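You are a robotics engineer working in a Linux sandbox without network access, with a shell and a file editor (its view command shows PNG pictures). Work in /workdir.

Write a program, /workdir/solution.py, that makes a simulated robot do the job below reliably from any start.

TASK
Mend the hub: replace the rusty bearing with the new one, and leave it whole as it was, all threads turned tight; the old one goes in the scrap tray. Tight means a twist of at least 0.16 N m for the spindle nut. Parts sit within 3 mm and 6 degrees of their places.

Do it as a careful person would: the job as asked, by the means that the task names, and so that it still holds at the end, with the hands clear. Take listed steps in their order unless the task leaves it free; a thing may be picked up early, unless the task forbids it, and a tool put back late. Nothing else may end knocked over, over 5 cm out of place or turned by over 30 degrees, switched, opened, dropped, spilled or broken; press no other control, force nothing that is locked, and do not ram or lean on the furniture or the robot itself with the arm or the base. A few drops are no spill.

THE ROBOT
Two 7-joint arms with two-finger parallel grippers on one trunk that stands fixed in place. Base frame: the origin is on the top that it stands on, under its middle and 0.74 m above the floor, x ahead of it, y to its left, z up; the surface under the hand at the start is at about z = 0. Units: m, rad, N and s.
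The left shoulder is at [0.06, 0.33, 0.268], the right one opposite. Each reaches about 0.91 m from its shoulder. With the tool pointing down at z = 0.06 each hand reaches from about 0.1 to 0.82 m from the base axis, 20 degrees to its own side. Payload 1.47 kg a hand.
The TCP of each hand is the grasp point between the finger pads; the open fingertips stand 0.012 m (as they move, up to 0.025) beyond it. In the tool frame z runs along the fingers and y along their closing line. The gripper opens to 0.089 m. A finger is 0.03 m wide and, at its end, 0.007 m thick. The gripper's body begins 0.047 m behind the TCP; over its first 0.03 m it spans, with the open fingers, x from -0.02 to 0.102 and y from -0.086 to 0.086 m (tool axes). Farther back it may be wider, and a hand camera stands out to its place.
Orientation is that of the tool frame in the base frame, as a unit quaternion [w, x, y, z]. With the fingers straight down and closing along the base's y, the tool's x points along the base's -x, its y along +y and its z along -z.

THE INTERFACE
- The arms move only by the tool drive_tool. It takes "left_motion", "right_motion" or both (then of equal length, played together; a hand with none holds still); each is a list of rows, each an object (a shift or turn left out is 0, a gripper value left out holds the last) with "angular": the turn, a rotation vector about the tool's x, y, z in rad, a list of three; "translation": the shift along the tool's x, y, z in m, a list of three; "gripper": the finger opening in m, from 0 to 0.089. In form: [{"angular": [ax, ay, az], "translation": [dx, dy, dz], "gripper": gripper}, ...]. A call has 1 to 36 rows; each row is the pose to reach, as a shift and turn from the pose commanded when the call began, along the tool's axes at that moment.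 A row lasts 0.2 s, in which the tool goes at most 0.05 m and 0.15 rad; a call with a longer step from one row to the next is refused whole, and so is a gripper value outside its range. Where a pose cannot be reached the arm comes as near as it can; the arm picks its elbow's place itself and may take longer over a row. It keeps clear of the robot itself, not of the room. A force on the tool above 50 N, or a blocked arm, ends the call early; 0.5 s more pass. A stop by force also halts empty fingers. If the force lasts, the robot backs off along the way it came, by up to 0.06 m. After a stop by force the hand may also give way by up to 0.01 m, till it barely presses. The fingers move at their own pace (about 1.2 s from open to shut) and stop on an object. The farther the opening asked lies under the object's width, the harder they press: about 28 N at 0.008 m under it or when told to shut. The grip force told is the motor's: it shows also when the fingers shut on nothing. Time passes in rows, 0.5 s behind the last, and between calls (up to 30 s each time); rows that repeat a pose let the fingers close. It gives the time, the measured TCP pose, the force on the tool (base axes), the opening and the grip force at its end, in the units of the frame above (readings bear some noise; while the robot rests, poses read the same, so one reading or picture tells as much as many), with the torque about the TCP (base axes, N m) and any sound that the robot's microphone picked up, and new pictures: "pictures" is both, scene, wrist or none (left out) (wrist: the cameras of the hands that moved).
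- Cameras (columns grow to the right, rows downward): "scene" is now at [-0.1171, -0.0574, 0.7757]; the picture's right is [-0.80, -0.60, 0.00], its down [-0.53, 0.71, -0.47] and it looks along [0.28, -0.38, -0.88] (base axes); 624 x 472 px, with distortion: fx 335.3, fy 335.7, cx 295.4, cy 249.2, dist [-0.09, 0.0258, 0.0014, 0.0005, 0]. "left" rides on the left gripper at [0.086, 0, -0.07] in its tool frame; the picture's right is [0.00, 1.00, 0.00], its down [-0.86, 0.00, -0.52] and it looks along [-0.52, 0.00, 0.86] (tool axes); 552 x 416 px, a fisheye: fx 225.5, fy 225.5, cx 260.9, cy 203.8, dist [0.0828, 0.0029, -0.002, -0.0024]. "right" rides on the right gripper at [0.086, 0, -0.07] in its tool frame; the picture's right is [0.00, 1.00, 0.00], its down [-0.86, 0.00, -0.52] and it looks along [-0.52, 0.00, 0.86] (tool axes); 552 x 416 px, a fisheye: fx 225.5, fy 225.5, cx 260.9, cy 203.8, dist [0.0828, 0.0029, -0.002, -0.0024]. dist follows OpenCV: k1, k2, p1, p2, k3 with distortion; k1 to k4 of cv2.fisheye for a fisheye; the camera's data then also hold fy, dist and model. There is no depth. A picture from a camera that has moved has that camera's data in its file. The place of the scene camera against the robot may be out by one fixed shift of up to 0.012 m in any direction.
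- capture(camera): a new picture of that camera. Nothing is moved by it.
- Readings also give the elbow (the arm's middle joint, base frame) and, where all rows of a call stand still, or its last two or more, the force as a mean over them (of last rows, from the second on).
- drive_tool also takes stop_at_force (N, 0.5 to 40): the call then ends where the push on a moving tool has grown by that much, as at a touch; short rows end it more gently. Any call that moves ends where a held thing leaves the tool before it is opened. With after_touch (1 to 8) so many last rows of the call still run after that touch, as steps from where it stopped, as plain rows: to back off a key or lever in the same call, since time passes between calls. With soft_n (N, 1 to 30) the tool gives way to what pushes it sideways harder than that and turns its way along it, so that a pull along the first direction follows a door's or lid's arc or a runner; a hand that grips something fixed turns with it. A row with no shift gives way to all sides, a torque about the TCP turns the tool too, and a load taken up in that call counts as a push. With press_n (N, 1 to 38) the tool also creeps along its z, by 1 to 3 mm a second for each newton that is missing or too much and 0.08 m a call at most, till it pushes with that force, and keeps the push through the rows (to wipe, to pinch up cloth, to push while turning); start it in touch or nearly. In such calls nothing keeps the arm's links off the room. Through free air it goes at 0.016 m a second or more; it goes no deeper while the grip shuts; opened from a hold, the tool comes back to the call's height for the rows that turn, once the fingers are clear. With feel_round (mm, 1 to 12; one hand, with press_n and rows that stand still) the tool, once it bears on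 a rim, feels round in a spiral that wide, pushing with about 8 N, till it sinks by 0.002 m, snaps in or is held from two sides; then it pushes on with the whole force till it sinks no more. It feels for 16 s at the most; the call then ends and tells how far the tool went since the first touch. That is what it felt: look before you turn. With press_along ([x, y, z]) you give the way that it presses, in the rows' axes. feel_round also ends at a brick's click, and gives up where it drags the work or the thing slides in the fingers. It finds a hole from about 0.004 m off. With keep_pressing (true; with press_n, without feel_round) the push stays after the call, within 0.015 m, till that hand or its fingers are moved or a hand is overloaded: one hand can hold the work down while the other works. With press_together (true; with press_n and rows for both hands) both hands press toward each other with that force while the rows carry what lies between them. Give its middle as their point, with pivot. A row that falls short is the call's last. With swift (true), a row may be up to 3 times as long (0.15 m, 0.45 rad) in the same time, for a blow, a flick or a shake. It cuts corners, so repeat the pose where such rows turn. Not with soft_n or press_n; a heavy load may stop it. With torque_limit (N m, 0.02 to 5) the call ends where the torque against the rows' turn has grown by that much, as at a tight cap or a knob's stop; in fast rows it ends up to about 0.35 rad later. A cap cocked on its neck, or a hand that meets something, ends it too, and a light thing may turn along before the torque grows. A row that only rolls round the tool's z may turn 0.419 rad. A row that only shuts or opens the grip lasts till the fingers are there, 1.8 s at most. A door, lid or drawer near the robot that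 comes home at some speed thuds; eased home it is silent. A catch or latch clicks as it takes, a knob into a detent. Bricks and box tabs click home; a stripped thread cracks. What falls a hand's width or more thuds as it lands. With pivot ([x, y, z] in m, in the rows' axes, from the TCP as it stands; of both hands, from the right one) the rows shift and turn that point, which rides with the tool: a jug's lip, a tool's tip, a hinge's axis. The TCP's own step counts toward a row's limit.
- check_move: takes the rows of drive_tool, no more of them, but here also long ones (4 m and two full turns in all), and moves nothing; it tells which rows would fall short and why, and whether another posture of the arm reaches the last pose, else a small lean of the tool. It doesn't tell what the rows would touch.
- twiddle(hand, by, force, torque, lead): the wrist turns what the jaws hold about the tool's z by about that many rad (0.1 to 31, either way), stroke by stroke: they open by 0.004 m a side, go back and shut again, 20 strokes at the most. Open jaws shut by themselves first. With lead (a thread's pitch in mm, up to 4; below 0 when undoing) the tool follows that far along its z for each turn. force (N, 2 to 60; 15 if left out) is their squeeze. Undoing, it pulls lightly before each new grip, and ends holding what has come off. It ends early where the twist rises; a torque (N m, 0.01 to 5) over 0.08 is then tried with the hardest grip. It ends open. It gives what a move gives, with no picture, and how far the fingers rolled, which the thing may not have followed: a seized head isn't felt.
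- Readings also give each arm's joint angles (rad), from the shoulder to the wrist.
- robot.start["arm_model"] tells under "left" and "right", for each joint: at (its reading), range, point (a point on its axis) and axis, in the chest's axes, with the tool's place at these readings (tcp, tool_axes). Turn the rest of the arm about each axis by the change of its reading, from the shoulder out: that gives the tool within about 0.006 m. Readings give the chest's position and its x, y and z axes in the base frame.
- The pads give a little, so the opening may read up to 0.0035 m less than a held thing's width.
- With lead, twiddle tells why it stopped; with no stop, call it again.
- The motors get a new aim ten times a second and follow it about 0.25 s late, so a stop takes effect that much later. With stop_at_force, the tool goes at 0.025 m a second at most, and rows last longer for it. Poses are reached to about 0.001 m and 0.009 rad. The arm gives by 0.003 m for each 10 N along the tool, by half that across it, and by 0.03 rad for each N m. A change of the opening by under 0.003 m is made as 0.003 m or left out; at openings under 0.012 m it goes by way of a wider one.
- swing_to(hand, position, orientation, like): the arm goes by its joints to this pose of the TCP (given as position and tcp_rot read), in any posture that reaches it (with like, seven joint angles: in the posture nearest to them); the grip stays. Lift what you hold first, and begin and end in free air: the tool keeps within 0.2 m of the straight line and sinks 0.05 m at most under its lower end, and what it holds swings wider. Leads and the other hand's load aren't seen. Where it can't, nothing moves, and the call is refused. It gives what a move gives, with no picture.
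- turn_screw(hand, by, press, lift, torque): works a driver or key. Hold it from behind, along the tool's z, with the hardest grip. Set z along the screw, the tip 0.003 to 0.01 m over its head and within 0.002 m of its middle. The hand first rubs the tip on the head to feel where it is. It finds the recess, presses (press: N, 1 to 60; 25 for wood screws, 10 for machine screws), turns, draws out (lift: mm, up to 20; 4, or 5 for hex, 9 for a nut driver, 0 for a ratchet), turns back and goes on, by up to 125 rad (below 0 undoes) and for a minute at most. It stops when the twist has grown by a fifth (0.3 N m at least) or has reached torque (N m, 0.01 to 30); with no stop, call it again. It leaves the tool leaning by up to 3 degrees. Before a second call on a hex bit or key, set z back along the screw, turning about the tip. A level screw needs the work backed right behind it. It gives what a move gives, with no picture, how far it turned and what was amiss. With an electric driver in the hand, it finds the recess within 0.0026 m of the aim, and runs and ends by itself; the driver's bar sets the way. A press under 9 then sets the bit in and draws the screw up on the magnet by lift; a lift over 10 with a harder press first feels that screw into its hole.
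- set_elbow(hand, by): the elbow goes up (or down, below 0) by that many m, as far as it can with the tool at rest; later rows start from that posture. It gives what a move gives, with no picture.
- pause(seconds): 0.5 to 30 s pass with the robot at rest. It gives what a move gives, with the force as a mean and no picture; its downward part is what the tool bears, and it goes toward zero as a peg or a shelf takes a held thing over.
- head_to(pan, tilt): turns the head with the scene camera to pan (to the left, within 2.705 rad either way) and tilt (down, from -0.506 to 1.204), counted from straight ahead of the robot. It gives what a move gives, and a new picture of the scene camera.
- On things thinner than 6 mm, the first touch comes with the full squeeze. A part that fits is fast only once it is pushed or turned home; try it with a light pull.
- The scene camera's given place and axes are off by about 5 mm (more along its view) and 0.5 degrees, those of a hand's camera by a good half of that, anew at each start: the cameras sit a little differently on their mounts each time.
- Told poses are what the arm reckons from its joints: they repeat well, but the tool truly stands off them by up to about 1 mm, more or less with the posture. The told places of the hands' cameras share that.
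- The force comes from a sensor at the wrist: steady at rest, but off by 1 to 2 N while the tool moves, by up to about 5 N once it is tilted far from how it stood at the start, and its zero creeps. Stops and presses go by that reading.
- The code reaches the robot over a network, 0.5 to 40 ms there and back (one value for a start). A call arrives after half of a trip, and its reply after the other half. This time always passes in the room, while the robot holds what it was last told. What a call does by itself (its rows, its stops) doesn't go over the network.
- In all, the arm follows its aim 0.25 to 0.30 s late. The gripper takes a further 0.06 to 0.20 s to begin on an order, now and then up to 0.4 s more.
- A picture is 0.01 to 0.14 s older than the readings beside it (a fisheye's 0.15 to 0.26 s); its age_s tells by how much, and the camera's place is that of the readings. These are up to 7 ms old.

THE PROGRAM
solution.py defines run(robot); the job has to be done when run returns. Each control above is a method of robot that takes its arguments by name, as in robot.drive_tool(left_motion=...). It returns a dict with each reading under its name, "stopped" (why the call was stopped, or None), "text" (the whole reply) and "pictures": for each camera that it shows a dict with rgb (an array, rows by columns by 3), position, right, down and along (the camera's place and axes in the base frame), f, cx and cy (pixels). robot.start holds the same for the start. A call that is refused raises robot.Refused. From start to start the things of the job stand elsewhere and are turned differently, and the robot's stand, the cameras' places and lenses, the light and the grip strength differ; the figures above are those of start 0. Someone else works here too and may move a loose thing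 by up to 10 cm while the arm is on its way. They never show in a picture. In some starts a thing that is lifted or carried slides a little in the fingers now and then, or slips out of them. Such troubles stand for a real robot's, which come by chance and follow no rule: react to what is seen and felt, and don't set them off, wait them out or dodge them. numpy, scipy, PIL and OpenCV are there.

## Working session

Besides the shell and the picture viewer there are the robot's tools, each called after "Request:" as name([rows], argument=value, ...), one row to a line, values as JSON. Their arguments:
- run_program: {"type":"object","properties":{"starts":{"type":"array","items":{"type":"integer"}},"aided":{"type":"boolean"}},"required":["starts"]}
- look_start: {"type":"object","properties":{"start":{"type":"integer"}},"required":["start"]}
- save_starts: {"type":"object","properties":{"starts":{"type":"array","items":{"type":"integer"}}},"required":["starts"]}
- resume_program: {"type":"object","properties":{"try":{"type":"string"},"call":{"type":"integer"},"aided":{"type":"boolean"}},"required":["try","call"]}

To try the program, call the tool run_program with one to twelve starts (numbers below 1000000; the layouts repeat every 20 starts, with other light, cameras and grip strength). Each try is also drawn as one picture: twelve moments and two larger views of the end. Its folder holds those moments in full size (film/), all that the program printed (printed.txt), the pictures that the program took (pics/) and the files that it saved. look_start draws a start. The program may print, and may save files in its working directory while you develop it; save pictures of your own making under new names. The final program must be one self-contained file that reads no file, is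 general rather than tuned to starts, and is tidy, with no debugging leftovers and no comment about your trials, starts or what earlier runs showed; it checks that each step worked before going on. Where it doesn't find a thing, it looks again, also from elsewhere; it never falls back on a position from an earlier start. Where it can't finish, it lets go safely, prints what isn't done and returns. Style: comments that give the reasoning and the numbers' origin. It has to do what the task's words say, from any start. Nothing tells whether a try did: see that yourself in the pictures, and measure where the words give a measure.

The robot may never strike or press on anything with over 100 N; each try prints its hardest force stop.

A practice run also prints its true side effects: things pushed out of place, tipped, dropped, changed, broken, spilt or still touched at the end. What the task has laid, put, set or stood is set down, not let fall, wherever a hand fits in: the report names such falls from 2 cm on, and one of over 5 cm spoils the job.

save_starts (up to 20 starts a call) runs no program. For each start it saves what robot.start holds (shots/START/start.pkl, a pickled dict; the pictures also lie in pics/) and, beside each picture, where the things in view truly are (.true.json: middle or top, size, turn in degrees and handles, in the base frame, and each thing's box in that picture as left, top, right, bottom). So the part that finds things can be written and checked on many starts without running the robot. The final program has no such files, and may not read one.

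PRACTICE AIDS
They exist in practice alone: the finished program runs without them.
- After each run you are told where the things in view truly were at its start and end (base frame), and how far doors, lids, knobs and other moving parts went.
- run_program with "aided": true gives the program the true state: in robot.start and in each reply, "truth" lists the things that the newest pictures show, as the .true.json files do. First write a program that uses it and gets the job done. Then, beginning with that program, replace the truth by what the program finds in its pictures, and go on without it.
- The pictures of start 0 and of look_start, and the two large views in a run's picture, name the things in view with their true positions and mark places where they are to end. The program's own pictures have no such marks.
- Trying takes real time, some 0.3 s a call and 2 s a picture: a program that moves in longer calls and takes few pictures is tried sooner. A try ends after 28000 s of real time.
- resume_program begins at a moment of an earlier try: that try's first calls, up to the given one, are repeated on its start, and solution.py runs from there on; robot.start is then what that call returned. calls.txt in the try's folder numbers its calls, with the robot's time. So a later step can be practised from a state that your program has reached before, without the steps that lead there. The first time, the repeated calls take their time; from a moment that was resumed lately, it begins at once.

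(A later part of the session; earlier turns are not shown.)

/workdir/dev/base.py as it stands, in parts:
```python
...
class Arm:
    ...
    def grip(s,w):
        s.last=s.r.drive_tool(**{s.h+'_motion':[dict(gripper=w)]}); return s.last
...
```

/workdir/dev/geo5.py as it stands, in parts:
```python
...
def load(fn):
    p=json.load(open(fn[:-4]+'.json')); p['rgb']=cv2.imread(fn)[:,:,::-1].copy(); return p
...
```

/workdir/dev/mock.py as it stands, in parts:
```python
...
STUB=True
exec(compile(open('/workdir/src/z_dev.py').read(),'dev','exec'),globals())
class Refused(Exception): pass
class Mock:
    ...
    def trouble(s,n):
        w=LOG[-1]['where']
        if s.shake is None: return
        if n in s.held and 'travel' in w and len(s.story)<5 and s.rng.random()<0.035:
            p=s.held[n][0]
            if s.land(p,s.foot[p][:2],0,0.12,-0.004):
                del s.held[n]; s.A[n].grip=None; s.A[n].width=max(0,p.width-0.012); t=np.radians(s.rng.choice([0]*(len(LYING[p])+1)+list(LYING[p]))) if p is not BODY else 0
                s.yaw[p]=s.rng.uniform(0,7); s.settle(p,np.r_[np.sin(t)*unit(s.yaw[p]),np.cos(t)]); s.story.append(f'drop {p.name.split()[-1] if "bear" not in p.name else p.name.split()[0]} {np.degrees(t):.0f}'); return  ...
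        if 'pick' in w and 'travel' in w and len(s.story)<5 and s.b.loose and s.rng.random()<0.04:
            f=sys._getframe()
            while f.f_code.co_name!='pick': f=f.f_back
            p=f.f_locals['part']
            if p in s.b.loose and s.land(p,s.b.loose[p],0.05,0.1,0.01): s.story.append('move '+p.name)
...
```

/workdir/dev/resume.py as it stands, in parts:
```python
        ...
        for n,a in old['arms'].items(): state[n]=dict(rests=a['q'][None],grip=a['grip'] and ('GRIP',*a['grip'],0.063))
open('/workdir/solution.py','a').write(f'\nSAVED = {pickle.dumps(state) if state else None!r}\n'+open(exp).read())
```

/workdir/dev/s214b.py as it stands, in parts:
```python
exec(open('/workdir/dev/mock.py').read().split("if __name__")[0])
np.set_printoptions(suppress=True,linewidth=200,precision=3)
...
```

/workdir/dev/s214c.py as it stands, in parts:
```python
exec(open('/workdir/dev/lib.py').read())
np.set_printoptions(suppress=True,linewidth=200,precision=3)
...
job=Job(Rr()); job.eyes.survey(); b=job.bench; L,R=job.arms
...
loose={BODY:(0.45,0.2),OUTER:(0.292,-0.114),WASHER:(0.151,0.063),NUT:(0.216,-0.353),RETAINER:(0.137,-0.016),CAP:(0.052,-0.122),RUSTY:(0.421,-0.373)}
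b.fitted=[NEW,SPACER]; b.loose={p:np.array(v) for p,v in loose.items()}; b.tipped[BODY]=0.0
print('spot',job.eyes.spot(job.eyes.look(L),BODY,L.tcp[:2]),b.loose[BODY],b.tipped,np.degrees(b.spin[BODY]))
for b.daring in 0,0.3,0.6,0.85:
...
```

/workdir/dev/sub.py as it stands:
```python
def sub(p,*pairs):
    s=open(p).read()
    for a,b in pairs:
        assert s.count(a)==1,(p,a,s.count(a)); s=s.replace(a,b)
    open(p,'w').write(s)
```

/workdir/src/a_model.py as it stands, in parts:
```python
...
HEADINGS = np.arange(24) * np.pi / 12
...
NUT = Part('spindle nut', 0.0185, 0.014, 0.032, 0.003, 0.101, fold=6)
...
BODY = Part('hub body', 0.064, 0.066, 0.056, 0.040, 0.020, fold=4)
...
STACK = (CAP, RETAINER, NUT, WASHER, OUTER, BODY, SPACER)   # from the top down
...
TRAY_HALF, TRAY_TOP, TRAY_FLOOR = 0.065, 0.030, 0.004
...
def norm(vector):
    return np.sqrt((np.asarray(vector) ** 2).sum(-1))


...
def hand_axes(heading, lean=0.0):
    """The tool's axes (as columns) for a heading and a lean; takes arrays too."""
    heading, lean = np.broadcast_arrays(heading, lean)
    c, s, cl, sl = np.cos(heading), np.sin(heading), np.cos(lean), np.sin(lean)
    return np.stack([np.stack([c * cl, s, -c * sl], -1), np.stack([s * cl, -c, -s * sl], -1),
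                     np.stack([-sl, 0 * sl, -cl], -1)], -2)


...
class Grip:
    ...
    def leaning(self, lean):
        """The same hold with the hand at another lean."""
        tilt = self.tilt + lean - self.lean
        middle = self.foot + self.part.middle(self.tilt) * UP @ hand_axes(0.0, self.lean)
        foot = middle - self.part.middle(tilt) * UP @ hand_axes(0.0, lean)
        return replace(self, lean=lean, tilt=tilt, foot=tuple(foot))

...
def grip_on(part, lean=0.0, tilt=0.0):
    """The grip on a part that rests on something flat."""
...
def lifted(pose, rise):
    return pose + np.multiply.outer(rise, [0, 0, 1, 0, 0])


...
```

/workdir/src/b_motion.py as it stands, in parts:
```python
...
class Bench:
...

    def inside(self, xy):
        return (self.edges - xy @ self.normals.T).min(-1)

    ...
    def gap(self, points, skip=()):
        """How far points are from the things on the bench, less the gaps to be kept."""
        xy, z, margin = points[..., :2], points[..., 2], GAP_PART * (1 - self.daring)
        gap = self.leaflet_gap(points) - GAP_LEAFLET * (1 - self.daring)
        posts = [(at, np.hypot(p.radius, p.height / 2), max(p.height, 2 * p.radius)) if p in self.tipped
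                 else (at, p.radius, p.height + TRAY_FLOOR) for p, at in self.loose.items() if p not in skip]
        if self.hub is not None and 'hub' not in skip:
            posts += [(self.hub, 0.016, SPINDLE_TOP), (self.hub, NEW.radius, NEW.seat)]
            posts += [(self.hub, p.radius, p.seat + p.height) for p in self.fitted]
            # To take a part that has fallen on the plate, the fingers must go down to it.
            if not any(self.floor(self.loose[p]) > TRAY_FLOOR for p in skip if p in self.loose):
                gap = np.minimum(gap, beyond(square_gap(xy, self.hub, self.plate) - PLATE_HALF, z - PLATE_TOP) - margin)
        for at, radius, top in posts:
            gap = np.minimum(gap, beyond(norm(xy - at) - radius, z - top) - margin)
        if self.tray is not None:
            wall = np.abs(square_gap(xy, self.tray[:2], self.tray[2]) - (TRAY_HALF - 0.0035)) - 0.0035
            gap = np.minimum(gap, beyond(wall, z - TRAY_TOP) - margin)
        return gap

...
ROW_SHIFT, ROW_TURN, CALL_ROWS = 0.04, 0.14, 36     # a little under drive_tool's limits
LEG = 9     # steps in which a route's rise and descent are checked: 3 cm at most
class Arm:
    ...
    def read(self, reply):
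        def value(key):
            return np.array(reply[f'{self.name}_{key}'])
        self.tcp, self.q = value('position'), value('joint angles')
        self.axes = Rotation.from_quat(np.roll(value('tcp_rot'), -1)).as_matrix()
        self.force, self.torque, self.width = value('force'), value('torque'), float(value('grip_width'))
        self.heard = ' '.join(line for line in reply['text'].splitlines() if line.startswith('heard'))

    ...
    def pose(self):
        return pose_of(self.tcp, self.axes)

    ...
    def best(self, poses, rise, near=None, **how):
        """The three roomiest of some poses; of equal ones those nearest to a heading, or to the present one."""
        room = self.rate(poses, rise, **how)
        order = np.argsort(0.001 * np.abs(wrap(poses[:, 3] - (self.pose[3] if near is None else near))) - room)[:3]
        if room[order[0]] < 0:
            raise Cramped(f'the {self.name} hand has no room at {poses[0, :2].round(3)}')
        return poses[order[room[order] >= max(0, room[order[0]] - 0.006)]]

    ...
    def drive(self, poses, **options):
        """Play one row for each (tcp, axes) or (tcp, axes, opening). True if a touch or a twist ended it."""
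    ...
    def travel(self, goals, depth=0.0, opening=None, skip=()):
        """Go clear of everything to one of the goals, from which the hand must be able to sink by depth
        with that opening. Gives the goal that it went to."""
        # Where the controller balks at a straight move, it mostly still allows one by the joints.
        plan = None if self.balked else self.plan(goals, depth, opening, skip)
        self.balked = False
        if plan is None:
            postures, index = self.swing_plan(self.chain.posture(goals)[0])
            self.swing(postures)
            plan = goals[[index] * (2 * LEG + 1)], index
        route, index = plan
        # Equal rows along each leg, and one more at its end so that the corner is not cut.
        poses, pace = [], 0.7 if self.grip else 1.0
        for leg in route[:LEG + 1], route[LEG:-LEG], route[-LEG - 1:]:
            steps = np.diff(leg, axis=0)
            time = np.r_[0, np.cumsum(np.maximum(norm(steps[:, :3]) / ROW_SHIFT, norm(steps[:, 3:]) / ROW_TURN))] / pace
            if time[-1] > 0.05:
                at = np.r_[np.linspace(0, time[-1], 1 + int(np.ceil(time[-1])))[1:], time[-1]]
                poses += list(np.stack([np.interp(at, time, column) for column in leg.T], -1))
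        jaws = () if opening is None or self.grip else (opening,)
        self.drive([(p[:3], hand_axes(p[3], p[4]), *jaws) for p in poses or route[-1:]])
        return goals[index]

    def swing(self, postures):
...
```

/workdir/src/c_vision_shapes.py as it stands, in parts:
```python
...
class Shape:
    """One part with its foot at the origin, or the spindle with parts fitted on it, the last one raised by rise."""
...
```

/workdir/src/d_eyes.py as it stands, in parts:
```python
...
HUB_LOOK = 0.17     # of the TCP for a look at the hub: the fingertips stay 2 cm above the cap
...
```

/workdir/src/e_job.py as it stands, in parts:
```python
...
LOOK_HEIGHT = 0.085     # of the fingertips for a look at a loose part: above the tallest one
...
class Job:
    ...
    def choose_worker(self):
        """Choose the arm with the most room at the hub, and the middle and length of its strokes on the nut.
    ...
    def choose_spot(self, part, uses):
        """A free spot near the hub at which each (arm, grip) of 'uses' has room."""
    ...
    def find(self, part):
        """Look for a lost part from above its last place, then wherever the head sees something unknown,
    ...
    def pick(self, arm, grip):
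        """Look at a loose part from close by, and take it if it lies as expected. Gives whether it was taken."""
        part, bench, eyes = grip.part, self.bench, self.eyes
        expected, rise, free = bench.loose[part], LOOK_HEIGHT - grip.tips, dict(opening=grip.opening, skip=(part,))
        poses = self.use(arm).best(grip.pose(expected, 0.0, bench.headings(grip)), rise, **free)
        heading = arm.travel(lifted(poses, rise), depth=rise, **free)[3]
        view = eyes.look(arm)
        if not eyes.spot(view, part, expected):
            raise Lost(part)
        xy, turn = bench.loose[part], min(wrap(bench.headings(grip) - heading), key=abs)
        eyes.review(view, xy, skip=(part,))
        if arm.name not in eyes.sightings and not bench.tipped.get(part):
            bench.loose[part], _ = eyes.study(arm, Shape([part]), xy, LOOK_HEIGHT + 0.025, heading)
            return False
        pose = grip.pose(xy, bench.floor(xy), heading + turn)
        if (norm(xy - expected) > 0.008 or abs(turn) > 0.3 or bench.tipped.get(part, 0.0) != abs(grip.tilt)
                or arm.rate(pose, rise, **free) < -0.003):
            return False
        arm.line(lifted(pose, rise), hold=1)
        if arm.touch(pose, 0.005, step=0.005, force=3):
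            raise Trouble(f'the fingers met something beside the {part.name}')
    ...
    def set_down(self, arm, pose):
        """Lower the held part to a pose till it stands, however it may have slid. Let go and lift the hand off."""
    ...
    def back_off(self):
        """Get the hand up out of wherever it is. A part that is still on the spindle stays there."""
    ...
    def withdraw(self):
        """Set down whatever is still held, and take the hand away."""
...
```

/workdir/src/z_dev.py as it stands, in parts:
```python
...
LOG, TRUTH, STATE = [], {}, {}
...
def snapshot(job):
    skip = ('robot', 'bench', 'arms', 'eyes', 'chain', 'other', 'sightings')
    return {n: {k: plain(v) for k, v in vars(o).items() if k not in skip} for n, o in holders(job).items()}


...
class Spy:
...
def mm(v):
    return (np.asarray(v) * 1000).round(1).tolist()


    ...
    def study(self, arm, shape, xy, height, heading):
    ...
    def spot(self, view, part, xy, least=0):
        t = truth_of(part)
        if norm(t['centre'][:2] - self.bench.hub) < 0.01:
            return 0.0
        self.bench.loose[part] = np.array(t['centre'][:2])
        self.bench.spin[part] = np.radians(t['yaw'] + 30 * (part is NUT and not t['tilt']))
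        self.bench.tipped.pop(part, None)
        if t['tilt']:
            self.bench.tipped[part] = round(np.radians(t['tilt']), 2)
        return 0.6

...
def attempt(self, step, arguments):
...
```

```bash
cd /workdir && sed -n 1,175p src/a_model.py; sed -n 80,140p dev/mock.py | cut -c1-220; cat dev/mockall.sh
```

```text
"""Mend the trailer hub.

The hub is stripped from the top (cap, retainer, nut, washer, outer bearing, hub body, spacer),
each part is set down on a free piece of the bench, the rusty bearing goes into the scrap tray,
the new one onto the spindle, and all parts go back in the leaflet's order.

Units are m, rad and N. A hand pose is [x, y, z, heading, lean]: the place of the TCP, the
direction of the hand's camera side, and how far the hand leans from upright toward that side.
"""
from contextlib import suppress
from copy import copy
from dataclasses import dataclass, replace
from itertools import product

import cv2
import numpy as np
from scipy.sparse.csgraph import dijkstra
from scipy.spatial.transform import Rotation

UP = np.array([0.0, 0.0, 1.0])
HEADINGS = np.arange(24) * np.pi / 12


class Trouble(Exception):
    """A step did not work. Its caller may try again or in another way."""


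class Cramped(Trouble):
    """There is no room for a move, with the gaps that are being kept."""


class Balked(Trouble):
    """The controller would not take the arm as far as it was asked to."""


class Lost(Trouble):
    def __init__(self, part, how='is not where it was'):
        super().__init__(f'the {part.name} {how}')
        self.part = part


class Dropped(Lost):
    def __init__(self, grip):
        super().__init__(grip.part, 'slipped from the fingers')
        self.grip = grip


# ---------------------------------------------------------------------------------------------
# The things of the job. Sizes are measured on the parts; all heights are above a part's foot.
# ---------------------------------------------------------------------------------------------

@dataclass(frozen=True)
class Part:
    name: str
    radius: float   # at its widest
    height: float
    width: float    # what the jaws close on
    tips: float     # height of the fingertips in a grip
    seat: float     # height of its foot above the bench when it is fitted
    fold: int = 0   # how many headings suit the jaws: on the nut's flats, between the studs; 0 for any

    def headings(self, spin):
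        """The headings to grip it with, given one that suits."""
        return spin + np.arange(self.fold) * 2 * np.pi / self.fold if self.fold else HEADINGS

    def middle(self, tilt):
        """The height of its middle when it rests at a tilt."""
        return ((np.array(SECTIONS[self]) / 1000 - (0, self.height / 2)) @ (abs(np.sin(tilt)), -np.cos(tilt))).max()


CAP = Part('grease cap', 0.028, 0.056, 0.056, 0.008, 0.074)
RETAINER = Part('nut retainer', 0.0215, 0.013, 0.043, 0.001, 0.104)
NUT = Part('spindle nut', 0.0185, 0.014, 0.032, 0.003, 0.101, fold=6)
WASHER = Part('washer', 0.023, 0.005, 0.046, 0.0004, 0.096)
OUTER = Part('outer bearing', 0.0215, 0.022, 0.043, 0.0135, 0.074)
BODY = Part('hub body', 0.064, 0.066, 0.056, 0.040, 0.020, fold=4)
SPACER = Part('spacer', 0.019, 0.029, 0.038, 0.012, 0.044)
# An inner bearing is a cone that can be held only by the 3.5 mm rib at its foot.
RUSTY = Part('rusty bearing', 0.0265, 0.020, 0.053, 0.0008, 0.024)
NEW = Part('new bearing', 0.0265, 0.020, 0.053, 0.0008, 0.024)
STACK = (CAP, RETAINER, NUT, WASHER, OUTER, BODY, SPACER)   # from the top down
REVERSIBLE = (NUT, WASHER, SPACER)                          # alike at both ends

# Half cross-sections as (radius, height) in mm, up the outside and down the bore, measured in close pictures.
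# Each corner shows as a circle; corners that a picture cannot tell apart are merged.
BEARING_SECTION = ((26, 0), (26.4, 3), (21.7, 19.8), (16.1, 20), (17.5, 0))
SECTIONS = {
    CAP: ((27.8, 0), (27.9, 49.2), (25.9, 53.2), (0, 56), (0, 50), (25.5, 48), (25.5, 0)),
    RETAINER: ((21, 0), (21.2, 13), (12, 13), (19.8, 0)),
    NUT: ((15.7, 0), (15.9, 14.2), (11.6, 14.2), (12.1, 0)),
    WASHER: ((22.1, 0), (22.6, 4.6), (13.2, 4.9), (13.9, 0)),
    OUTER: ((16, 0), (21.2, 11.5), (21.4, 22), (13.3, 22), (13.3, 0)),
    BODY: ((32.5, 0), (63.7, 20.6), (33, 21.5), (28, 24.8), (28, 53.7), (24.6, 54), (24, 65.6), (21.8, 66), (27, 0)),
    SPACER: ((18.4, 0), (18.6, 28.9), (12.8, 28.9), (13.7, 0)),
    RUSTY: BEARING_SECTION,
    NEW: BEARING_SECTION,
}
SPINDLE_SECTION = ((16, 24), (16.3, 44.3), (12.4, 44.5), (12.4, 96), (11, 110.8), (9.5, 112.8), (0, 112.8), (0, 24))
STUD_CIRCLE, STUD_RADIUS, STUD_TOP = 0.0508, 0.0049, 0.044
# The tilts in degrees at which a part can lie other than upright: on the long sides of its section.
LYING = {CAP: (90,), RETAINER: (90, 180), NUT: (90,), WASHER: (), OUTER: (66, 90, 180), BODY: (33,), SPACER: (90,),
         RUSTY: (106, 180), NEW: (106, 180)}

SPINDLE_TOP = 0.1125
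PITCH = 0.00175
PLATE_HALF, PLATE_FACE, PLATE_TOP = 0.060, 0.010, 0.016     # the red plate, and its bolt heads
TRAY_HALF, TRAY_TOP, TRAY_FLOOR = 0.065, 0.030, 0.004
# The leaflet is an A3 sheet that leans back on a prop.
LEAFLET_HALF, LEAFLET_DEPTH, LEAFLET_LEAN, LEAFLET_TOP = 0.21, 0.193, 0.134, 0.265


# ---------------------------------------------------------------------------------------------
# Geometry
# ---------------------------------------------------------------------------------------------

def wrap(angle, period=2 * np.pi):
    return (angle + period / 2) % period - period / 2


def unit(angle):
    return np.stack([np.cos(angle), np.sin(angle)], -1)


def bearing_of(vector):
    return np.arctan2(vector[..., 1], vector[..., 0])


def norm(vector):
    return np.sqrt((np.asarray(vector) ** 2).sum(-1))


def turned(xy, angle):
    c, s = np.cos(angle), np.sin(angle)
    return np.stack([c * xy[..., 0] - s * xy[..., 1], s * xy[..., 0] + c * xy[..., 1]], -1)


def ring(radius, z, count):
    xy = radius * unit(np.arange(count) * 2 * np.pi / count)
    return np.c_[xy, np.full(count, z)]


def hand_axes(heading, lean=0.0):
    """The tool's axes (as columns) for a heading and a lean; takes arrays too."""
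    heading, lean = np.broadcast_arrays(heading, lean)
    c, s, cl, sl = np.cos(heading), np.sin(heading), np.cos(lean), np.sin(lean)
    return np.stack([np.stack([c * cl, s, -c * sl], -1), np.stack([s * cl, -c, -s * sl], -1),
                     np.stack([-sl, 0 * sl, -cl], -1)], -2)


def pose_of(tcp, axes):
    return np.array([*tcp, bearing_of(axes[:, 1]) + np.pi / 2, np.arcsin(-axes[2, 0])])


def rotvec(matrix):
    return Rotation.from_matrix(matrix).as_rotvec()


def rotation(vector):
    return Rotation.from_rotvec(vector).as_matrix()


def tip_reach(opening):
    """How far the fingertips stand beyond the TCP: they swing on a 55 mm parallel linkage."""
    return 0.0124 + np.sqrt(0.055 ** 2 - (0.0355 - (0.089 - opening) / 2) ** 2) - 0.042


@dataclass(frozen=True)
class Grip:
    """How a part sits in the hand."""
    part: Part
    lean: float
    foot: tuple     # the middle of its foot, in tool axes
    opening: float  # of the jaws on the way in and out
    tilt: float = 0.0   # of the part, toward the heading; 'foot' is then the place that its middle is over

                    if s.nut<3.99*2*np.pi: high=s.support(part,f[:2])-(X@foot)[2]
                    if torque_limit and s.Tq[n][2]>torque_limit: stopped='the torque asked'
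                low=max(low,s.support(part,f[:2])-(X@foot)[2])
            elif norm(p[:2]-s.b.hub)<0.006 and s.b.fitted and a.width<s.b.fitted[-1].width-0.002:
                top=s.b.fitted[-1]; low=top.seat+PRESSES.get(top,(0,top.height))[1]+tip_reach(a.width)
            z=np.clip(p[2],low,max(low,high)); s.F[n]=np.array([0,0,(z-p[2])/0.0005]); pose[2]=z
            if top and s.F[n][2]>20: text='heard: snap'
            q,miss=a.chain.solve(a.q,pose,6); set_q(a,q); a.aim=p,X
            if miss>0.002: text='out of reach'; a.aim=a.tcp,a.axes; break
            if n in s.held: s.foot[part]=a.tcp+a.axes@foot; s.yaw[part]+=turn
            if 'gripper' in row:
                g=row['gripper']; assert 0<=g<=0.089,g
                s.clock+=0.6*(len(rows)==1)
                if n in s.held and g>part.width:
                    del s.held[n]; f=s.foot[part]; sup=s.support(part,f[:2]); a.grip=None
                    if f[2]-sup>0.012: print('FALL',part.name,f[2]-sup)
                    f[2]=sup; s.settle(part,s.ax[part])
                    if norm(f[:2]-s.b.hub)<0.006: s.b.fitted.append(part)
                    else: s.b.loose[part]=f[:2].copy()
                elif n not in s.held:
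                    tip=a.tcp+a.axes[:,2]*0.02
                    for c in s.b.fitted[-1:]+list(s.b.loose):
                        f=s.foot[c]
                        if norm(f[:2]-tip[:2])<0.02 and f[2]-0.012<tip[2]<f[2]+2*c.middle(s.tilt(c))+0.002 and g<c.width<a.width:
                            s.held[n]=(c,(f+c.middle(s.tilt(c))*UP-a.tcp)@a.axes,s.ax[c]@a.axes); a.grip=Grip(c,pose[4],tuple((f-a.tcp)@a.axes),0.07); s.b.tipped.pop(c,None)
                            s.b.loose.pop(c) if c in s.b.loose else s.b.fitted.remove(c); break
                a.width=s.held[n][0].width-0.001 if n in s.held else max(g,0.0487) if top is BODY else g
            s.check(a,'drive')
            if stop_at_force and abs(s.F[n][2])>0.01: s.F[n]=np.sign(s.F[n])*stop_at_force; stopped='the force asked'
            if stopped: a.aim=a.tcp,a.axes; break
        s.clock+=0.5
        return s.reply(stopped,text)
MAPS=[]
def draw(j,i):
    b=j.bench; g=np.arange(0,1.5,0.004); xy=np.stack(np.meshgrid(1.0-g[:310],0.75-g,indexing='ij'),-1); px=lambda p:(int((0.75-p[1])/0.004),int((1.0-p[0])/0.004))
    im=np.zeros(xy.shape[:2]+(3,),'u1'); im[b.inside(xy)>0]=(60,90,60); im[(b.floor_gap(xy)<0)&(b.inside(xy)>0.012)]=(140,140,140)
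    seen=set()
    for e in LOG:
        for k,v in e.get('state',{}).get('bench',{}).get('loose',{}).items():
            key=(k[1],*np.round(v,2))
            if key not in seen:
                seen.add(key); p=[p for p in NAMES if p.name==k[1]][0]; cv2.circle(im,px(v),int(p.radius/0.004),(0,255,255),1); cv2.putText(im,k[1].split()[-1][:2] if 'bear' not in k[1] else k[1][0].upper(),(px(v)[0]-6,p
    for l in j.lanes: cv2.circle(im,px(l),1,(255,0,255),-1)
    cv2.putText(im,str(i),(3,14),0,0.5,(0,255,255),1); return im
if __name__=='__main__':
    for i in [int(a) for a in sys.argv[1:] if a.isdigit()]:
        LOG.clear(); TRUTH.clear(); STATE.clear(); STATE['mock']=True; t=time.time()
        m=Mock(i%20,i if i>=20 else None); print('---',i); run(m); j=STATE['job']; print(m.story or '','OK' if m.b.fitted==[NEW,*STACK[::-1]] and all(m.tilt(p)<0.1 for p in m.b.fitted) else 'FAIL')
        print('  worker',j.worker and j.worker.name,'worst %.4f'%m.worst[0],m.worst[1],'swings',sum(e['call']=='swing_to' for e in LOG),'picks',sum('pick' in e['where'] and 'close' in e['where'] for e in LOG),'%.0fs'%(ti
        if 'map' in sys.argv: MAPS.append(draw(j,i))
    if 'map' in sys.argv: cv2.imwrite(f'/workdir/pics/map{i}.png',tile(MAPS,min(5,len(MAPS))))
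export OMP_NUM_THREADS=1 OPENBLAS_NUM_THREADS=1; cd /workdir; A=${1:-0}; N=${2:-10}
(python3 dev/mock.py $(seq $A $((A+N-1))) > /tmp/a.txt 2>&1 &  python3 dev/mock.py $(seq $((A+N)) $((A+2*N-1))) > /tmp/b.txt 2>&1; wait); cat /tmp/a.txt /tmp/b.txt > /tmp/mock_$A.txt; cat /tmp/a.txt /tmp/b.txt | grep -v "^  off\|^The hub\|^calls\|slipped from" | sed "s/'attempt', //; s/step finish//; s/'//g; s/Not done.*//; s/Trying again: //; s/worst 0.*swings/swings/" | tr '\n' ' ' | sed 's/--- /\n/g' | cut -c1-420
```

```bash
cd /workdir && cat > /tmp/e.py <<'E'
import sys; sys.path.insert(0,'/workdir/dev')
from sub import sub
sub('/workdir/src/b_motion.py',
('''    def inside(self, xy):
''','''    def extent(self, part):
        """The radius and the height that a loose part takes up. One that has fallen may lie any way."""
        if part in self.tipped:
            return np.hypot(part.radius, part.height / 2), max(part.height, 2 * part.radius)
        return part.radius, part.height + TRAY_FLOOR

    def inside(self, xy):
'''),
('''        posts = [(at, np.hypot(p.radius, p.height / 2), max(p.height, 2 * p.radius)) if p in self.tipped
                 else (at, p.radius, p.height + TRAY_FLOOR) for p, at in self.loose.items() if p not in skip]
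''','''        posts = [(at, *self.extent(p)) for p, at in self.loose.items() if p not in skip]
'''))
sub('/workdir/src/e_job.py',
('''        expected, rise, free = bench.loose[part], LOOK_HEIGHT - grip.tips, dict(opening=grip.opening, skip=(part,))
''','''        height = max(LOOK_HEIGHT, bench.extent(part)[1] + 0.015)    # a fallen hub body may stand taller
        expected, rise, free = bench.loose[part], height - grip.tips, dict(opening=grip.opening, skip=(part,))
'''),
('xy, LOOK_HEIGHT + 0.025, heading)','xy, height + 0.025, heading)'))
sub('/workdir/src/z_dev.py',
('''        self.bench.tipped.pop(part, None)
        if t['tilt']:''','''        if part in self.bench.tipped:
            self.bench.tipped[part] = 0.0
        if t['tilt']:'''))
sub('/workdir/dev/mock.py',(' if p is not BODY else 0',''),
("s.rng.random()<0.035:","s.rng.random()<(0.25 if s.held[n][0] is BODY and s.shake>=1000 and len(s.story)<2 else 0.035*(s.shake<1000)):"))
E
python3 /tmp/e.py && ./build.sh final && python3 dev/s214c.py 2>&1 | grep -- '->' ; cat dev/lib.py | head -12 | cut -c1-160; time bash dev/mockall.sh 1000 10
```

```text
built final
  -> Moved {'left_motion': 14}
  -> Moved {'left_motion': 14}
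  -> Moved {'left_motion': 14}
  -> Moved {'left_motion': 14}
import glob,pickle,json,sys
import numpy as np
src=''.join(open(f).read() for f in sorted(glob.glob('/workdir/src/[a-y]_*.py')))
exec(compile(src,'sol','exec'),globals())
def true_things(i):
    th={}
    for f in glob.glob(f'/workdir/shots/{i}/pics/*.true.json'):
        for t in json.load(open(f))['things']:
            if 'centre' in t: th[t['name']]=t
            elif t['name'] not in th: th[t['name']]=dict(t,centre=t['top'])
    return th
class StartOnly:

1000 The nut is tight, at 0.28 N m. [drop body 0] OK   worker left swings 8 picks 9 16s 
1001 The nut is tight, at 0.28 N m. [drop body 33] OK   worker right worst -0.0005 scrap [scrap, set_down, release, jaws, drive] drive [ 0.22 -0.11  0.03  1.31  0.62] swings 16 picks 9 25s 
1002 The nut is tight, at 0.28 N m. [move spacer] OK   worker left worst -0.0005 scrap [scrap, set_down, release, jaws, drive] drive [ 0.29 -0.44  0.03  1.22  0.62] swings 11 picks 8 17s 
1003 The nut is tight, at 0.28 N m. [move outer bearing] OK   worker left worst -0.0021 scrap [scrap, set_down, release, jaws, drive] drive [ 0.33 -0.41  0.03  1.75  0.62] swings 9 picks 9 18s 
1004 The nut is tight, at 0.28 N m. [drop body 0] OK   worker right swings 10 picks 10 17s 
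1005 The nut is tight, at 0.28 N m. [drop body 0, move hub body] OK   worker right swings 19 picks 9 17s 
1006 The nut is tight, at 0.28 N m.  OK   worker left worst -0.0007 scrap [scrap, fetch, pick, travel, swing] swing [ 0.02  0.15  0.17 -0.9  -0.  ] swings 59 picks 9 26s 
1007 The nut is tight, at 0.28 N m. [move grease cap] OK   worker left worst -0.0005 scrap [scrap, set_down, release, jaws, drive] drive [ 0.27  0.14  0.03 -0.26  0.62] swings 11 picks 8 15s 
1008 The nut is tight, at 0.28 N m.  OK   worker left worst -0.0031 scrap [scrap, line, line_to, drive] drive [ 0.27 -0.37  0.12  3.05  0.16] swings 22 picks 9 29s 
1009 The nut is tight, at 0.28 N m. [drop body 33] OK   worker left worst -0.0069 strip washer [strip, park, travel, swing] swing [ 0.32  0.06  0.08 -1.55 -0.  ] swings 57 picks 10 25s 
1010 The nut is tight, at 0.28 N m.  OK   worker left worst -0.0016 scrap [scrap, set_down, release, jaws, drive] drive [ 0.28 -0.39  0.03  1.31  0.62] swings 16 picks 8 26s 
1011 The nut is tight, at 0.28 N m.  OK   worker right swings 29 picks 8 18s 
1012 The nut is tight, at 0.28 N m.  OK   worker left worst -0.0008 scrap [scrap, fetch, pick, travel, swing] swing [ 0.36 -0.08  0.2  -1.06  0.13] swings 49 picks 9 27s 
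1013 The nut is tight, at 0.28 N m. [drop body 0] OK   worker right worst -0.0008 strip spindle nut [strip, park, travel, swing] swing [0.17 0.27 0.14 0.9  0.02] swings 35 picks 10 24s 
1014 The nut is tight, at 0.28 N m.  OK   worker left worst -0.0055 scrap [scrap, set_down, touch, line, line_to, drive] drive [ 0.42 -0.37  0.03  2.71  0.62] swings 17 picks 8 23s 
1015 The nut is tight, at 0.28 N m. [drop body 0] OK   worker left worst -0.0104 scrap [scrap, travel, swing] swing [ 0.38 -0.13  0.1  -0.84 -0.  ] swings 39 picks 10 25s 
1016 The nut is tight, at 0.28 N m.  OK   worker left worst -0.0011 strip washer [strip, park, travel, drive] drive [ 0.54 -0.2   0.14 -0.52 -0.  ] swings 54 picks 9 28s 
1017 The nut is tight, at 0.28 N m.  OK   worker right worst -0.0005 scrap [scrap, set_down, release, jaws, drive] drive [ 0.21 -0.19  0.03 -0.09  0.62] swings 17 picks 8 17s 
1018 The nut is tight, at 0.28 N m.  OK   worker left worst -0.0023 scrap [scrap, fetch, pick, use, rest, swing] swing [ 0.53 -0.2   0.3   3.86  0.45] swings 53 picks 9 30s 
1019 The nut is tight, at 0.28 N m.  OK   worker left worst -0.0018 scrap [scrap, set_down, release, jaws, drive] drive [ 0.48 -0.31  0.03  2.71  0.62] swings 21 picks 8 21s 
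real	4m0.546s
user	7m20.:00s
sys	0m2.418s
```

```bash
cd /workdir && cat runs/049_start212/printed.txt | cut -c1-200; sed -n 570,596p runs/049_start212/calls.txt | awk '{printf "%s:%s:%s ", $1,$2, $4}'; echo; cat > dev/snaps.py <<'E'
import pickle,glob,numpy as np,collections
out=collections.defaultdict(list)
for f in sorted(glob.glob('/workdir/runs/*/log.pkl')):
    try: L=pickle.load(open(f,'rb'))['log']
    except Exception as e: continue
    run=[]
    for e in L+[dict(where=[],step='')]:
        if 'strain' in e['where'] and 'press_home' in e['where'] and 'reply' in e:
            h='left' if 'left_motion' in e['kw'] else 'right'; r=e['reply']; run.append((np.array(r[h+'_force']),'snap' in r['text'],e['step']))
        elif run:
            F=np.array([r[0] for r in run]); out[run[0][2]].append((round(F[:,2].max()),int(run[-1][1]),round(np.diff(np.r_[0,F[:,2]]).max()),round(np.hypot(*F[:,:2].T).max()))); run=[]
for k,v in out.items():
    v=np.array(v); s=v[v[:,1]==1]; n=v[v[:,1]==0]
    print(k,len(v),'snapped after',np.sort(s[:,0]),'silent',np.sort(n[:,0])[-12:],'step',v[:,2].max(),'side',v[:,3].max())
E
python3 dev/snaps.py | cut -c1-420
```

```text
The nut is tight, at 0.28 N m.
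Trying again: the left arm was stopped in row 3 (left hand): the force on the tool passed its limit at 50 N (the readings are from after the stop); the commanded pose is now the measured one.
The hub is mended.
570:1014.0:pause 571:1014.1:capture 572:1015.1:drive_tool 573:1017.7:drive_tool 574:1018.8:drive_tool 575:1020.0:drive_tool 576:1020.7:drive_tool 577:1022.1:drive_tool 578:1023.1:drive_tool 579:1025.1:drive_tool 580:1026.1:drive_tool 581:1027.0:drive_tool 582:1028.0:drive_tool 583:1029.0:drive_tool 584:1029.9:drive_tool 585:1030.9:drive_tool 586:1031.8:drive_tool 587:1032.8:drive_tool 588:1033.8:drive_tool 589:1035.2:drive_tool 590:1036.3:drive_tool 591:1039.2:drive_tool 592:1040.3:pause 593:1040.3:capture 594:1041.3:drive_tool 595:1044.9:drive_tool 596:1046.1:drive_tool 
refit outer bearing 43 snapped after [] silent [26 27 27 27 28 28 28 28 29 31 31 39] step 26 side 6
refit nut retainer 40 snapped after [16 16 16 17 17 17 18 18 19 20 20 20 21 21 21 22 23 23 23 23 23 23 24 24
 24 24 25 26 26 26 27 27 28 30 30 31 31 31 31 31] silent [] step 6 side 4
refit grease cap 39 snapped after [12 13 14 14 14 16 16 16 16 16 16 16 16 17 17 17 17 17 17 17 18 18 18 19
 19 20 20 20 20 21 21 21 21 22 23 23 23 24 27] silent [] step 6 side 4
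refit hub body 35 snapped after [] silent [26 26 26 27 27 27 27 27 28 28 29 30] step 18 side 7
```

```bash
cd /workdir && head -3 runs/049_start212/calls.txt; sed -n '540,$p' runs/049_start212/calls.txt | awk '{n=$4; sub("drive_tool","d",n); printf "%s:%.1f%s ", $1,$2-p, n; p=$2}'; echo; ls runs/049_start212/pics | grep png | tail -12 | tr '\n' ' '; ls runs/049_start212/film
```

```text
1 1.7 s head_to
2 3.3 s head_to
3 4.8 s head_to
540:965.8d 541:1.3d 542:5.8d 543:1.2d 544:3.7d 545:1.4d 546:1.0d 547:1.2d 548:1.2d 549:1.1d 550:1.2d 551:1.1d 552:1.2d 553:1.2d 554:1.1d 555:1.2d 556:1.2d 557:1.1d 558:1.0pause 559:0.0capture 560:3.4d 561:1.0pause 562:0.0capture 563:1.1d 564:3.7d 565:2.7d 566:0.9d 567:1.4d 568:1.2d 569:3.6d 570:1.0pause 571:0.1capture 572:1.0d 573:2.6d 574:1.1d 575:1.2d 576:0.7d 577:1.4d 578:1.0d 579:2.0d 580:1.0d 581:0.9d 582:1.0d 583:1.0d 584:0.9d 585:1.0d 586:0.9d 587:1.0d 588:1.0d 589:1.4d 590:1.1d 591:2.9d 592:1.1pause 593:0.0capture 594:1.0d 595:3.6d 596:1.2d 597:1.3d 598:1.2d 599:1.5swing_to 600:1.3swing_to 601:0.9swing_to 602:0.8d 603:1.0pause 604:0.0capture 605:1.1d 606:6.1d 607:1.1d 608:1.4d 609:0.8d 610:1.7d 611:1.0d 612:2.2d 613:1.0d 614:0.9d 615:1.0d 616:1.0d 617:0.9d 618:1.0d 619:0.9d 620:0.8d 621:0.8d 622:2.2swing_to 623:2.1swing_to 
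479_left.png 487_left.png 511_left.png 521_left.png 527_left.png 530_left.png 538_left.png 613_left.png 616_left.png 626_left.png 648_left.png 659_left.png 00_0s.png
01_13s.png
02_66s.png
03_103s.png
04_175s.png
05_245s.png
06_385s.png
07_538s.png
08_663s.png
09_776s.png
10_961s.png
11_1082s.png
```

```bash
cd /workdir && cat > solution.py <<'E'
def run(robot):
    print(robot.start['text'][:900])
E
```

```text
(no output)
```

Request:
resume_program(try="049_start212", call=589)

```text
start 212: the program ran to its end; ended at 1035 s after 0 calls; force stops 1, the hardest at 50 N; side effects: th keeper is still touched; picture: runs/053_start212/film.png
truly, at the start (base frame, m): new bearing middle [0.354, -0.334, 0.01], turned -57.0 degrees; alloy hub body middle [0.267, -0.236, 0.053], turned -45.0 degrees; grease cap middle [0.267, -0.236, 0.102], turned -45.0 degrees; scrap tray top [0.482, -0.439, 0.004], turned -29.0 degrees; trailer hub leaflet middle [0.378, 0.02, 0.133], turned -47.0 degrees; scrap tray middle [0.482, -0.439, 0.015], turned -29.0 degrees
truly, at the end (base frame, m): new bearing middle [0.267, -0.236, 0.034], turned -119.0 degrees; alloy hub body middle [0.266, -0.236, 0.053], turned -46.0 degrees; grease cap middle [0.221, -0.36, 0.028], turned -44.0 degrees; rusty bearing middle [0.481, -0.441, 0.014], turned -74.0 degrees; scrap tray top [0.482, -0.439, 0.004], turned -29.0 degrees; trailer hub leaflet middle [0.378, 0.02, 0.133], turned -47.0 degrees; scrap tray middle [0.482, -0.439, 0.015], turned -29.0 degrees
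clock: 1035.2
left_position: [0.2659, -0.2347, 0.1427]
left_tcp_rot: [-0.002, 0.795, -0.607, -0.004]
left_force: [0.5, 0.8, 0.2]
left_torque: [-0.13, 0.09, 0.0]
left_grip_width: 0.0632
left_finger_force: 1.3
left_joint angles: [0.997, 0.541, 0.281, 1.571, -0.164, 1.061, 0.017]
left_elbow: [0.1529, 0.1589, 0.4932]
right_position: [0.1915, -0.6674, 0.5778]
right_tcp_rot: [0.002, 0.825, -0.565, 0.002]
right_force: [-0.3, 0.2, 0.0]
right_torque: [-0.05, -0.03, -0.01]
right_grip_width: 0.0672
right_finger_force: 0.0
right_joint angles: [-0.148, -0.002, -1.047, 0.948, -0.003, 2.19, 0.003]
right_elbow: [0.0792, -0.3791, 0.5609]
left joints allow a turn about the tool's z of: [3.491, -3.316]
chest position: [0.0, -0.0, 0.2679]
chest axes: [[1.0, 0.0, 0.0], [0.0, 1.0, 0.0], [0.0, 0.0, 1.0]]
head pan, tilt: [1.499, 1.148]
stops so far: 1, the hardest at 50 N
stopped in row 3 (left hand): the force
```

```bash
cd /workdir && cat > /tmp/e.py <<'E'
import sys; sys.path.insert(0,'/workdir/dev')
from sub import sub
sub('/workdir/src/b_motion.py',
('''        # Equal rows along each leg, and one more at its end so that the corner is not cut.
        poses, pace = [], 0.7 if self.grip else 1.0
        for leg in route[:LEG + 1], route[LEG:-LEG], route[-LEG - 1:]:
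            steps = np.diff(leg, axis=0)
            time = np.r_[0, np.cumsum(np.maximum(norm(steps[:, :3]) / ROW_SHIFT, norm(steps[:, 3:]) / ROW_TURN))] / pace
            if time[-1] > 0.05:
                at = np.r_[np.linspace(0, time[-1], 1 + int(np.ceil(time[-1])))[1:], time[-1]]
                poses += list(np.stack([np.interp(at, time, column) for column in leg.T], -1))
        jaws = () if opening is None or self.grip else (opening,)
        self.drive([(p[:3], hand_axes(p[3], p[4]), *jaws) for p in poses or route[-1:]])
        return goals[index]
''','''        legs = [self.paced(leg) for leg in (route[:LEG + 1], route[LEG:-LEG], route[-LEG - 1:])]
        # The route is clear for the wider of the two openings, and narrower jaws reach lower. So they open
        # before it leads down or across, and narrow only at its end. They cannot change by under 3 mm.
        change = 0.0 if opening is None or self.grip else opening - self.width
        if change > 0.003:
            if route[LEG, 2] > route[0, 2]:
                self.drive(legs.pop(0))
            self.jaws(opening)
        self.drive([(p[:3], hand_axes(p[3], p[4])) for p in sum(legs, []) or route[-1:]])
        if change < -0.003:
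            self.jaws(opening)
        return goals[index]

    def paced(self, leg):
        """Poses at equal times along a leg of a route, and one more at its end so that the corner is not cut."""
        steps, pace = np.diff(leg, axis=0), 0.7 if self.grip else 1.0
        time = np.r_[0, np.cumsum(np.maximum(norm(steps[:, :3]) / ROW_SHIFT, norm(steps[:, 3:]) / ROW_TURN))] / pace
        at = np.r_[np.linspace(0, time[-1], 1 + int(np.ceil(time[-1])))[1:], time[-1]]
        return list(np.stack([np.interp(at, time, column) for column in leg.T], -1)) if time[-1] > 0.05 else []
'''),
('''                self.drive(legs.pop(0))
''','''                self.drive([(p[:3], hand_axes(p[3], p[4])) for p in legs.pop(0)])
'''))
E
python3 /tmp/e.py && ./build.sh final && grep -n "def travel" -A32 src/b_motion.py | head -40; sed -n 175,215p src/a_model.py; ls dev | tr '\n' ' '
```

```text
built final
339:    def travel(self, goals, depth=0.0, opening=None, skip=()):
340-        """Go clear of everything to one of the goals, from which the hand must be able to sink by depth
341-        with that opening. Gives the goal that it went to."""
342-        # Where the controller balks at a straight move, it mostly still allows one by the joints.
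343-        plan = None if self.balked else self.plan(goals, depth, opening, skip)
344-        self.balked = False
345-        if plan is None:
346-            postures, index = self.swing_plan(self.chain.posture(goals)[0])
347-            self.swing(postures)
348-            plan = goals[[index] * (2 * LEG + 1)], index
349-        route, index = plan
350-        legs = [self.paced(leg) for leg in (route[:LEG + 1], route[LEG:-LEG], route[-LEG - 1:])]
351-        # The route is clear for the wider of the two openings, and narrower jaws reach lower. So they open
352-        # before it leads down or across, and narrow only at its end. They cannot change by under 3 mm.
353-        change = 0.0 if opening is None or self.grip else opening - self.width
354-        if change > 0.003:
355-            if route[LEG, 2] > route[0, 2]:
356-                self.drive([(p[:3], hand_axes(p[3], p[4])) for p in legs.pop(0)])
357-            self.jaws(opening)
358-        self.drive([(p[:3], hand_axes(p[3], p[4])) for p in sum(legs, []) or route[-1:]])
359-        if change < -0.003:
360-            self.jaws(opening)
361-        return goals[index]
362-
363-    def paced(self, leg):
364-        """Poses at equal times along a leg of a route, and one more at its end so that the corner is not cut."""
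365-        steps, pace = np.diff(leg, axis=0), 0.7 if self.grip else 1.0
366-        time = np.r_[0, np.cumsum(np.maximum(norm(steps[:, :3]) / ROW_SHIFT, norm(steps[:, 3:]) / ROW_TURN))] / pace
367-        at = np.r_[np.linspace(0, time[-1], 1 + int(np.ceil(time[-1])))[1:], time[-1]]
368-        return list(np.stack([np.interp(at, time, column) for column in leg.T], -1)) if time[-1] > 0.05 else []
369-
370-    def swing(self, postures):
371-        """Go through postures by the joints. The controller picks its own way between two postures, so the

    @property
    def tips(self):
        """How high the fingertips are above the part's foot, at their lowest corner."""
        corner = np.array([0.015 * np.sign(self.lean), 0, tip_reach(self.part.width)])
        return (hand_axes(0.0, self.lean) @ (corner - self.foot))[2]

    @property
    def drop(self):
        """How high the part's foot still is when the fingers meet the bench."""
        return max(0.0, -self.tips)

    @property
    def depth(self):
        """How far the fingertips reach down past the part's top."""
        return 2 * self.part.middle(self.tilt) - self.tips

    def slid(self, down):
        return replace(self, foot=tuple(self.foot - down * UP @ hand_axes(0.0, self.lean)))

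    def leaning(self, lean):
        """The same hold with the hand at another lean."""
        tilt = self.tilt + lean - self.lean
        middle = self.foot + self.part.middle(self.tilt) * UP @ hand_axes(0.0, self.lean)
        foot = middle - self.part.middle(tilt) * UP @ hand_axes(0.0, lean)
        return replace(self, lean=lean, tilt=tilt, foot=tuple(foot))

    def pose(self, xy, foot_z, heading):
        """The hand pose(s) that put the part's foot at xy and foot_z."""
        heading = np.asarray(heading, float)
        xy = np.broadcast_to(xy, heading.shape + (2,))
        foot = np.concatenate([xy, np.full(heading.shape + (1,), foot_z)], -1)
        tcp = foot - hand_axes(heading, self.lean) @ self.foot
        return np.concatenate([tcp, heading[..., None], np.full_like(heading, self.lean)[..., None]], -1)

    def spheres(self):
        """The held part as [x, y, z, radius] spheres in tool axes: its lower rim."""
        size = 0.012 if self.part is BODY else 0.006
        rim = ring(self.part.radius - size / 2, size, 12 if self.part is BODY else 8)
        return np.c_[rim @ hand_axes(0.0, self.lean) + self.foot, np.full(len(rim), size)]

base.py cal.pkl cal2.pkl cam.py cams.py e1.py e10.py e11.py e12.py e13.py e14.py e15.py e16.py e2.py e20.py e21.py e22.py e3.py e4.py e5.py e6.py e7.py e8.py e9.py events.py exp_escape.py exp_short.py f1.py f10.py f11.py f2.py f3.py f4.py f5.py f6.py f7.py f8.py f9.py final_v1.py final_v2.py firsts.py fitik.py g1.py g2.py g3.py geo1.py geo2.py geo3.py geo4.py geo5.py grips.py gripscore.py kin.py lib.py links.py log.py m1.py m2.py m3.py m4.py mock.py mockall.sh mont.py mv.py ons.py p1.py p2.py p3.py p4.py p5.py pics.py preps.py ref.py ref2.py ref3.py replay.py resume.py s201.py s214.py s214b.py s214c.py short210.py slip.py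 snaps.py spots.py st.py sub.py t1.py t2.py t3.py tables.pkl tr.py truthworld.py v1.py v2.py v3.py v4.py v5.py v6.py x1.py x2.py xlib.py 
```

```bash
cd /workdir && cat > /tmp/e.py <<'E'
import sys; sys.path.insert(0,'/workdir/dev')
from sub import sub
sub('/workdir/src/b_motion.py',
('''                self.drive([(p[:3], hand_axes(p[3], p[4])) for p in legs.pop(0)])
''','''                self.drive(legs.pop(0))
'''),
('''        self.drive([(p[:3], hand_axes(p[3], p[4])) for p in sum(legs, []) or route[-1:]])
''','''        self.drive(sum(legs, []) or [(goals[index, :3], hand_axes(*goals[index, 3:]))])
'''),
('''        """Poses at equal times along a leg of a route, and one more at its end so that the corner is not cut."""
''','''        """Equal rows along a leg of a route, and one more at its end so that the corner is not cut."""
'''),
('''        return list(np.stack([np.interp(at, time, column) for column in leg.T], -1)) if time[-1] > 0.05 else []
''','''        poses = np.stack([np.interp(at, time, column) for column in leg.T], -1)
        return [(pose[:3], hand_axes(*pose[3:])) for pose in poses] if time[-1] > 0.05 else []
'''))
E
python3 /tmp/e.py && cat dev/resume.py && cat > dev/mk214.py <<'E'
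src=open('/workdir/dev/s214c.py').read().split("print('spot'")[0]; exec(src)
STUB=False; exec(compile(open('/workdir/src/z_dev.py').read(),'dev','exec'),globals())
b.plate=job.studs=b.spin[BODY]=np.radians(-45); b.spin[NUT]=np.radians(105); b.tray=np.r_[0.422,-0.374,np.radians(-24)]
job.choose_worker(); b.loose[BODY]=L.tcp[:2].copy()
import os; os.system('./build.sh dev')
open('/workdir/solution.py','a').write(f'''
SAVED = {pickle.dumps(snapshot(job))!r}


def experiment(job, robot):
    b, arm = job.bench, job.worker
    b.hub, _ = job.eyes.study(arm, Shape(b.fitted, spindle=True), b.hub, HUB_LOOK, job.home)
    print('hub', b.hub)
    job.find(BODY)
    job.attempt(job.fetch, (arm, grip_on(BODY)))
    print('taken from behind the leaflet', len(LOG))
    # lay it on its side for the second test
    b.daring = 0.3
    grip = arm.grip.leaning(0.62)
    spot = job.choose_spot(BODY, [(arm, grip)])
    arm.grip = grip
    poses = arm.best(grip.pose(spot, grip.drop, HEADINGS), LOOK_HEIGHT, opening=grip.opening)
    job.set_down(arm, lifted(arm.travel(lifted(poses, 0.04), depth=0.04, opening=grip.opening), -0.04))
    job.back_off()
    job.find(BODY)
    print('laid', b.loose[BODY], b.tipped, len(LOG))
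    for part in STACK[-2::-1]:
        job.attempt(job.refit, (part,))
    job.withdraw()
''')
print(job.worker.name, job.home)
E
python3 dev/mk214.py 2>&1 | tail -3 | cut -c1-200; python3 -m py_compile solution.py
```

```text
"""usage: resume.py run call experiment.py [stub]: builds solution.py to go on after that call"""
import sys,glob,pickle,subprocess
RUN,call,exp=sys.argv[1],int(sys.argv[2]),sys.argv[3]
subprocess.run(['/workdir/build.sh',sys.argv[4] if len(sys.argv)>4 else 'stub'])
state=None
if call:
    L=pickle.load(open(glob.glob(f'/workdir/runs/*{RUN}')[-1]+'/log.pkl','rb'))['log']
    first=int(sys.argv[5]) if len(sys.argv)>5 else 0     # calls before that run began
    state=L[call-first].get('state')
    if state is None or 'job' not in state:
        exec(open('/workdir/dev/lib.py').read())
        i=int(RUN.split('start')[1]); b=true_bench(i%20); old=[e['state'] for e in L[:call] if 'state' in e][-1]
        P=lambda n:('PART',n); w=[n for n,a in old['arms'].items() if a['grip']][0]
        state=dict(bench=dict(normals=b.normals,edges=b.edges,fence=b.fence,leaflet=b.leaflet,hub=old['hub'],plate=old['plate'],tray=old['tray'],
            loose={P(k):v for k,v in old['loose'].items()},spin={P(k):v for k,v in old['spin'].items()},fitted=[P(k) for k in old['fitted']]),
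            job=dict(worker=('ARM',w),active=('ARM',w),home=np.radians(75),sweep=2.094,studs=old['plate']))
        for n,a in old['arms'].items(): state[n]=dict(rests=a['q'][None],grip=a['grip'] and ('GRIP',*a['grip'],0.063))
open('/workdir/solution.py','a').write(f'\nSAVED = {pickle.dumps(state) if state else None!r}\n'+open(exp).read())
built dev
left 5.759586531581287
```

Request:
resume_program(try="049_start214", call=413)

```text
start 214: the program ran to its end; ended at 736 s after 16 calls; force stops 0; side effects: none; picture: runs/054_start214/film.png
truly, at the start (base frame, m): new bearing middle [0.287, -0.293, 0.01], turned -87.0 degrees; alloy hub body middle [0.196, -0.165, 0.053], turned -45.0 degrees; grease cap middle [0.196, -0.165, 0.102], turned -45.0 degrees; scrap tray top [0.422, -0.374, 0.004], turned -24.0 degrees; trailer hub leaflet middle [0.419, -0.021, 0.133], turned -37.0 degrees; scrap tray middle [0.422, -0.374, 0.015], turned -24.0 degrees
truly, at the end (base frame, m): new bearing middle [0.195, -0.165, 0.034], turned 155.0 degrees; copper spacer sleeve middle [0.196, -0.165, 0.059], turned 63.0 degrees; alloy hub body middle [0.488, 0.222, 0.033], turned -40.0 degrees; small outer bearing middle [0.292, -0.114, 0.011], turned 32.0 degrees; thick spindle washer middle [0.151, 0.063, 0.003], turned -17.0 degrees; spindle nut middle [0.216, -0.353, 0.007], turned 75.0 degrees; blue nut retainer middle [0.137, -0.016, 0.007], turned 30.0 degrees; grease cap middle [0.052, -0.122, 0.028], turned -53.0 degrees; rusty bearing middle [0.421, -0.373, 0.014], turned -141.0 degrees; scrap tray top [0.422, -0.374, 0.004], turned -24.0 degrees; trailer hub leaflet middle [0.419, -0.021, 0.133], turned -37.0 degrees
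hub [ 0.19560558 -0.16385478]
Traceback (most recent call last):
  File "solution.py", line 2395, in run
    experiment(restore(spy, pickle.loads(SAVED)) if SAVED else Job(spy), spy)
    ~~~~~~~~~~^^^^^^^^^^^^^^^^^^^^^^^^^^^^^^^^^^^^^^^^^^^^^^^^^^^^^^^^^^^^^^^
  File "solution.py", line 2414, in experiment
    job.attempt(job.fetch, (arm, grip_on(BODY)))
    ~~~~~~~~~~~^^^^^^^^^^^^^^^^^^^^^^^^^^^^^^^^^
  File "solution.py", line 2379, in attempt
    STATE['job'], STATE['step'] = self, ' '.join([getattr(step, '__name__', '')] + [a.name for a in arguments])
                                                                                    ^^^^^^
AttributeError: 'Grip' object has no attribute 'name'

calls 16 clock None cpu 35 step None
```

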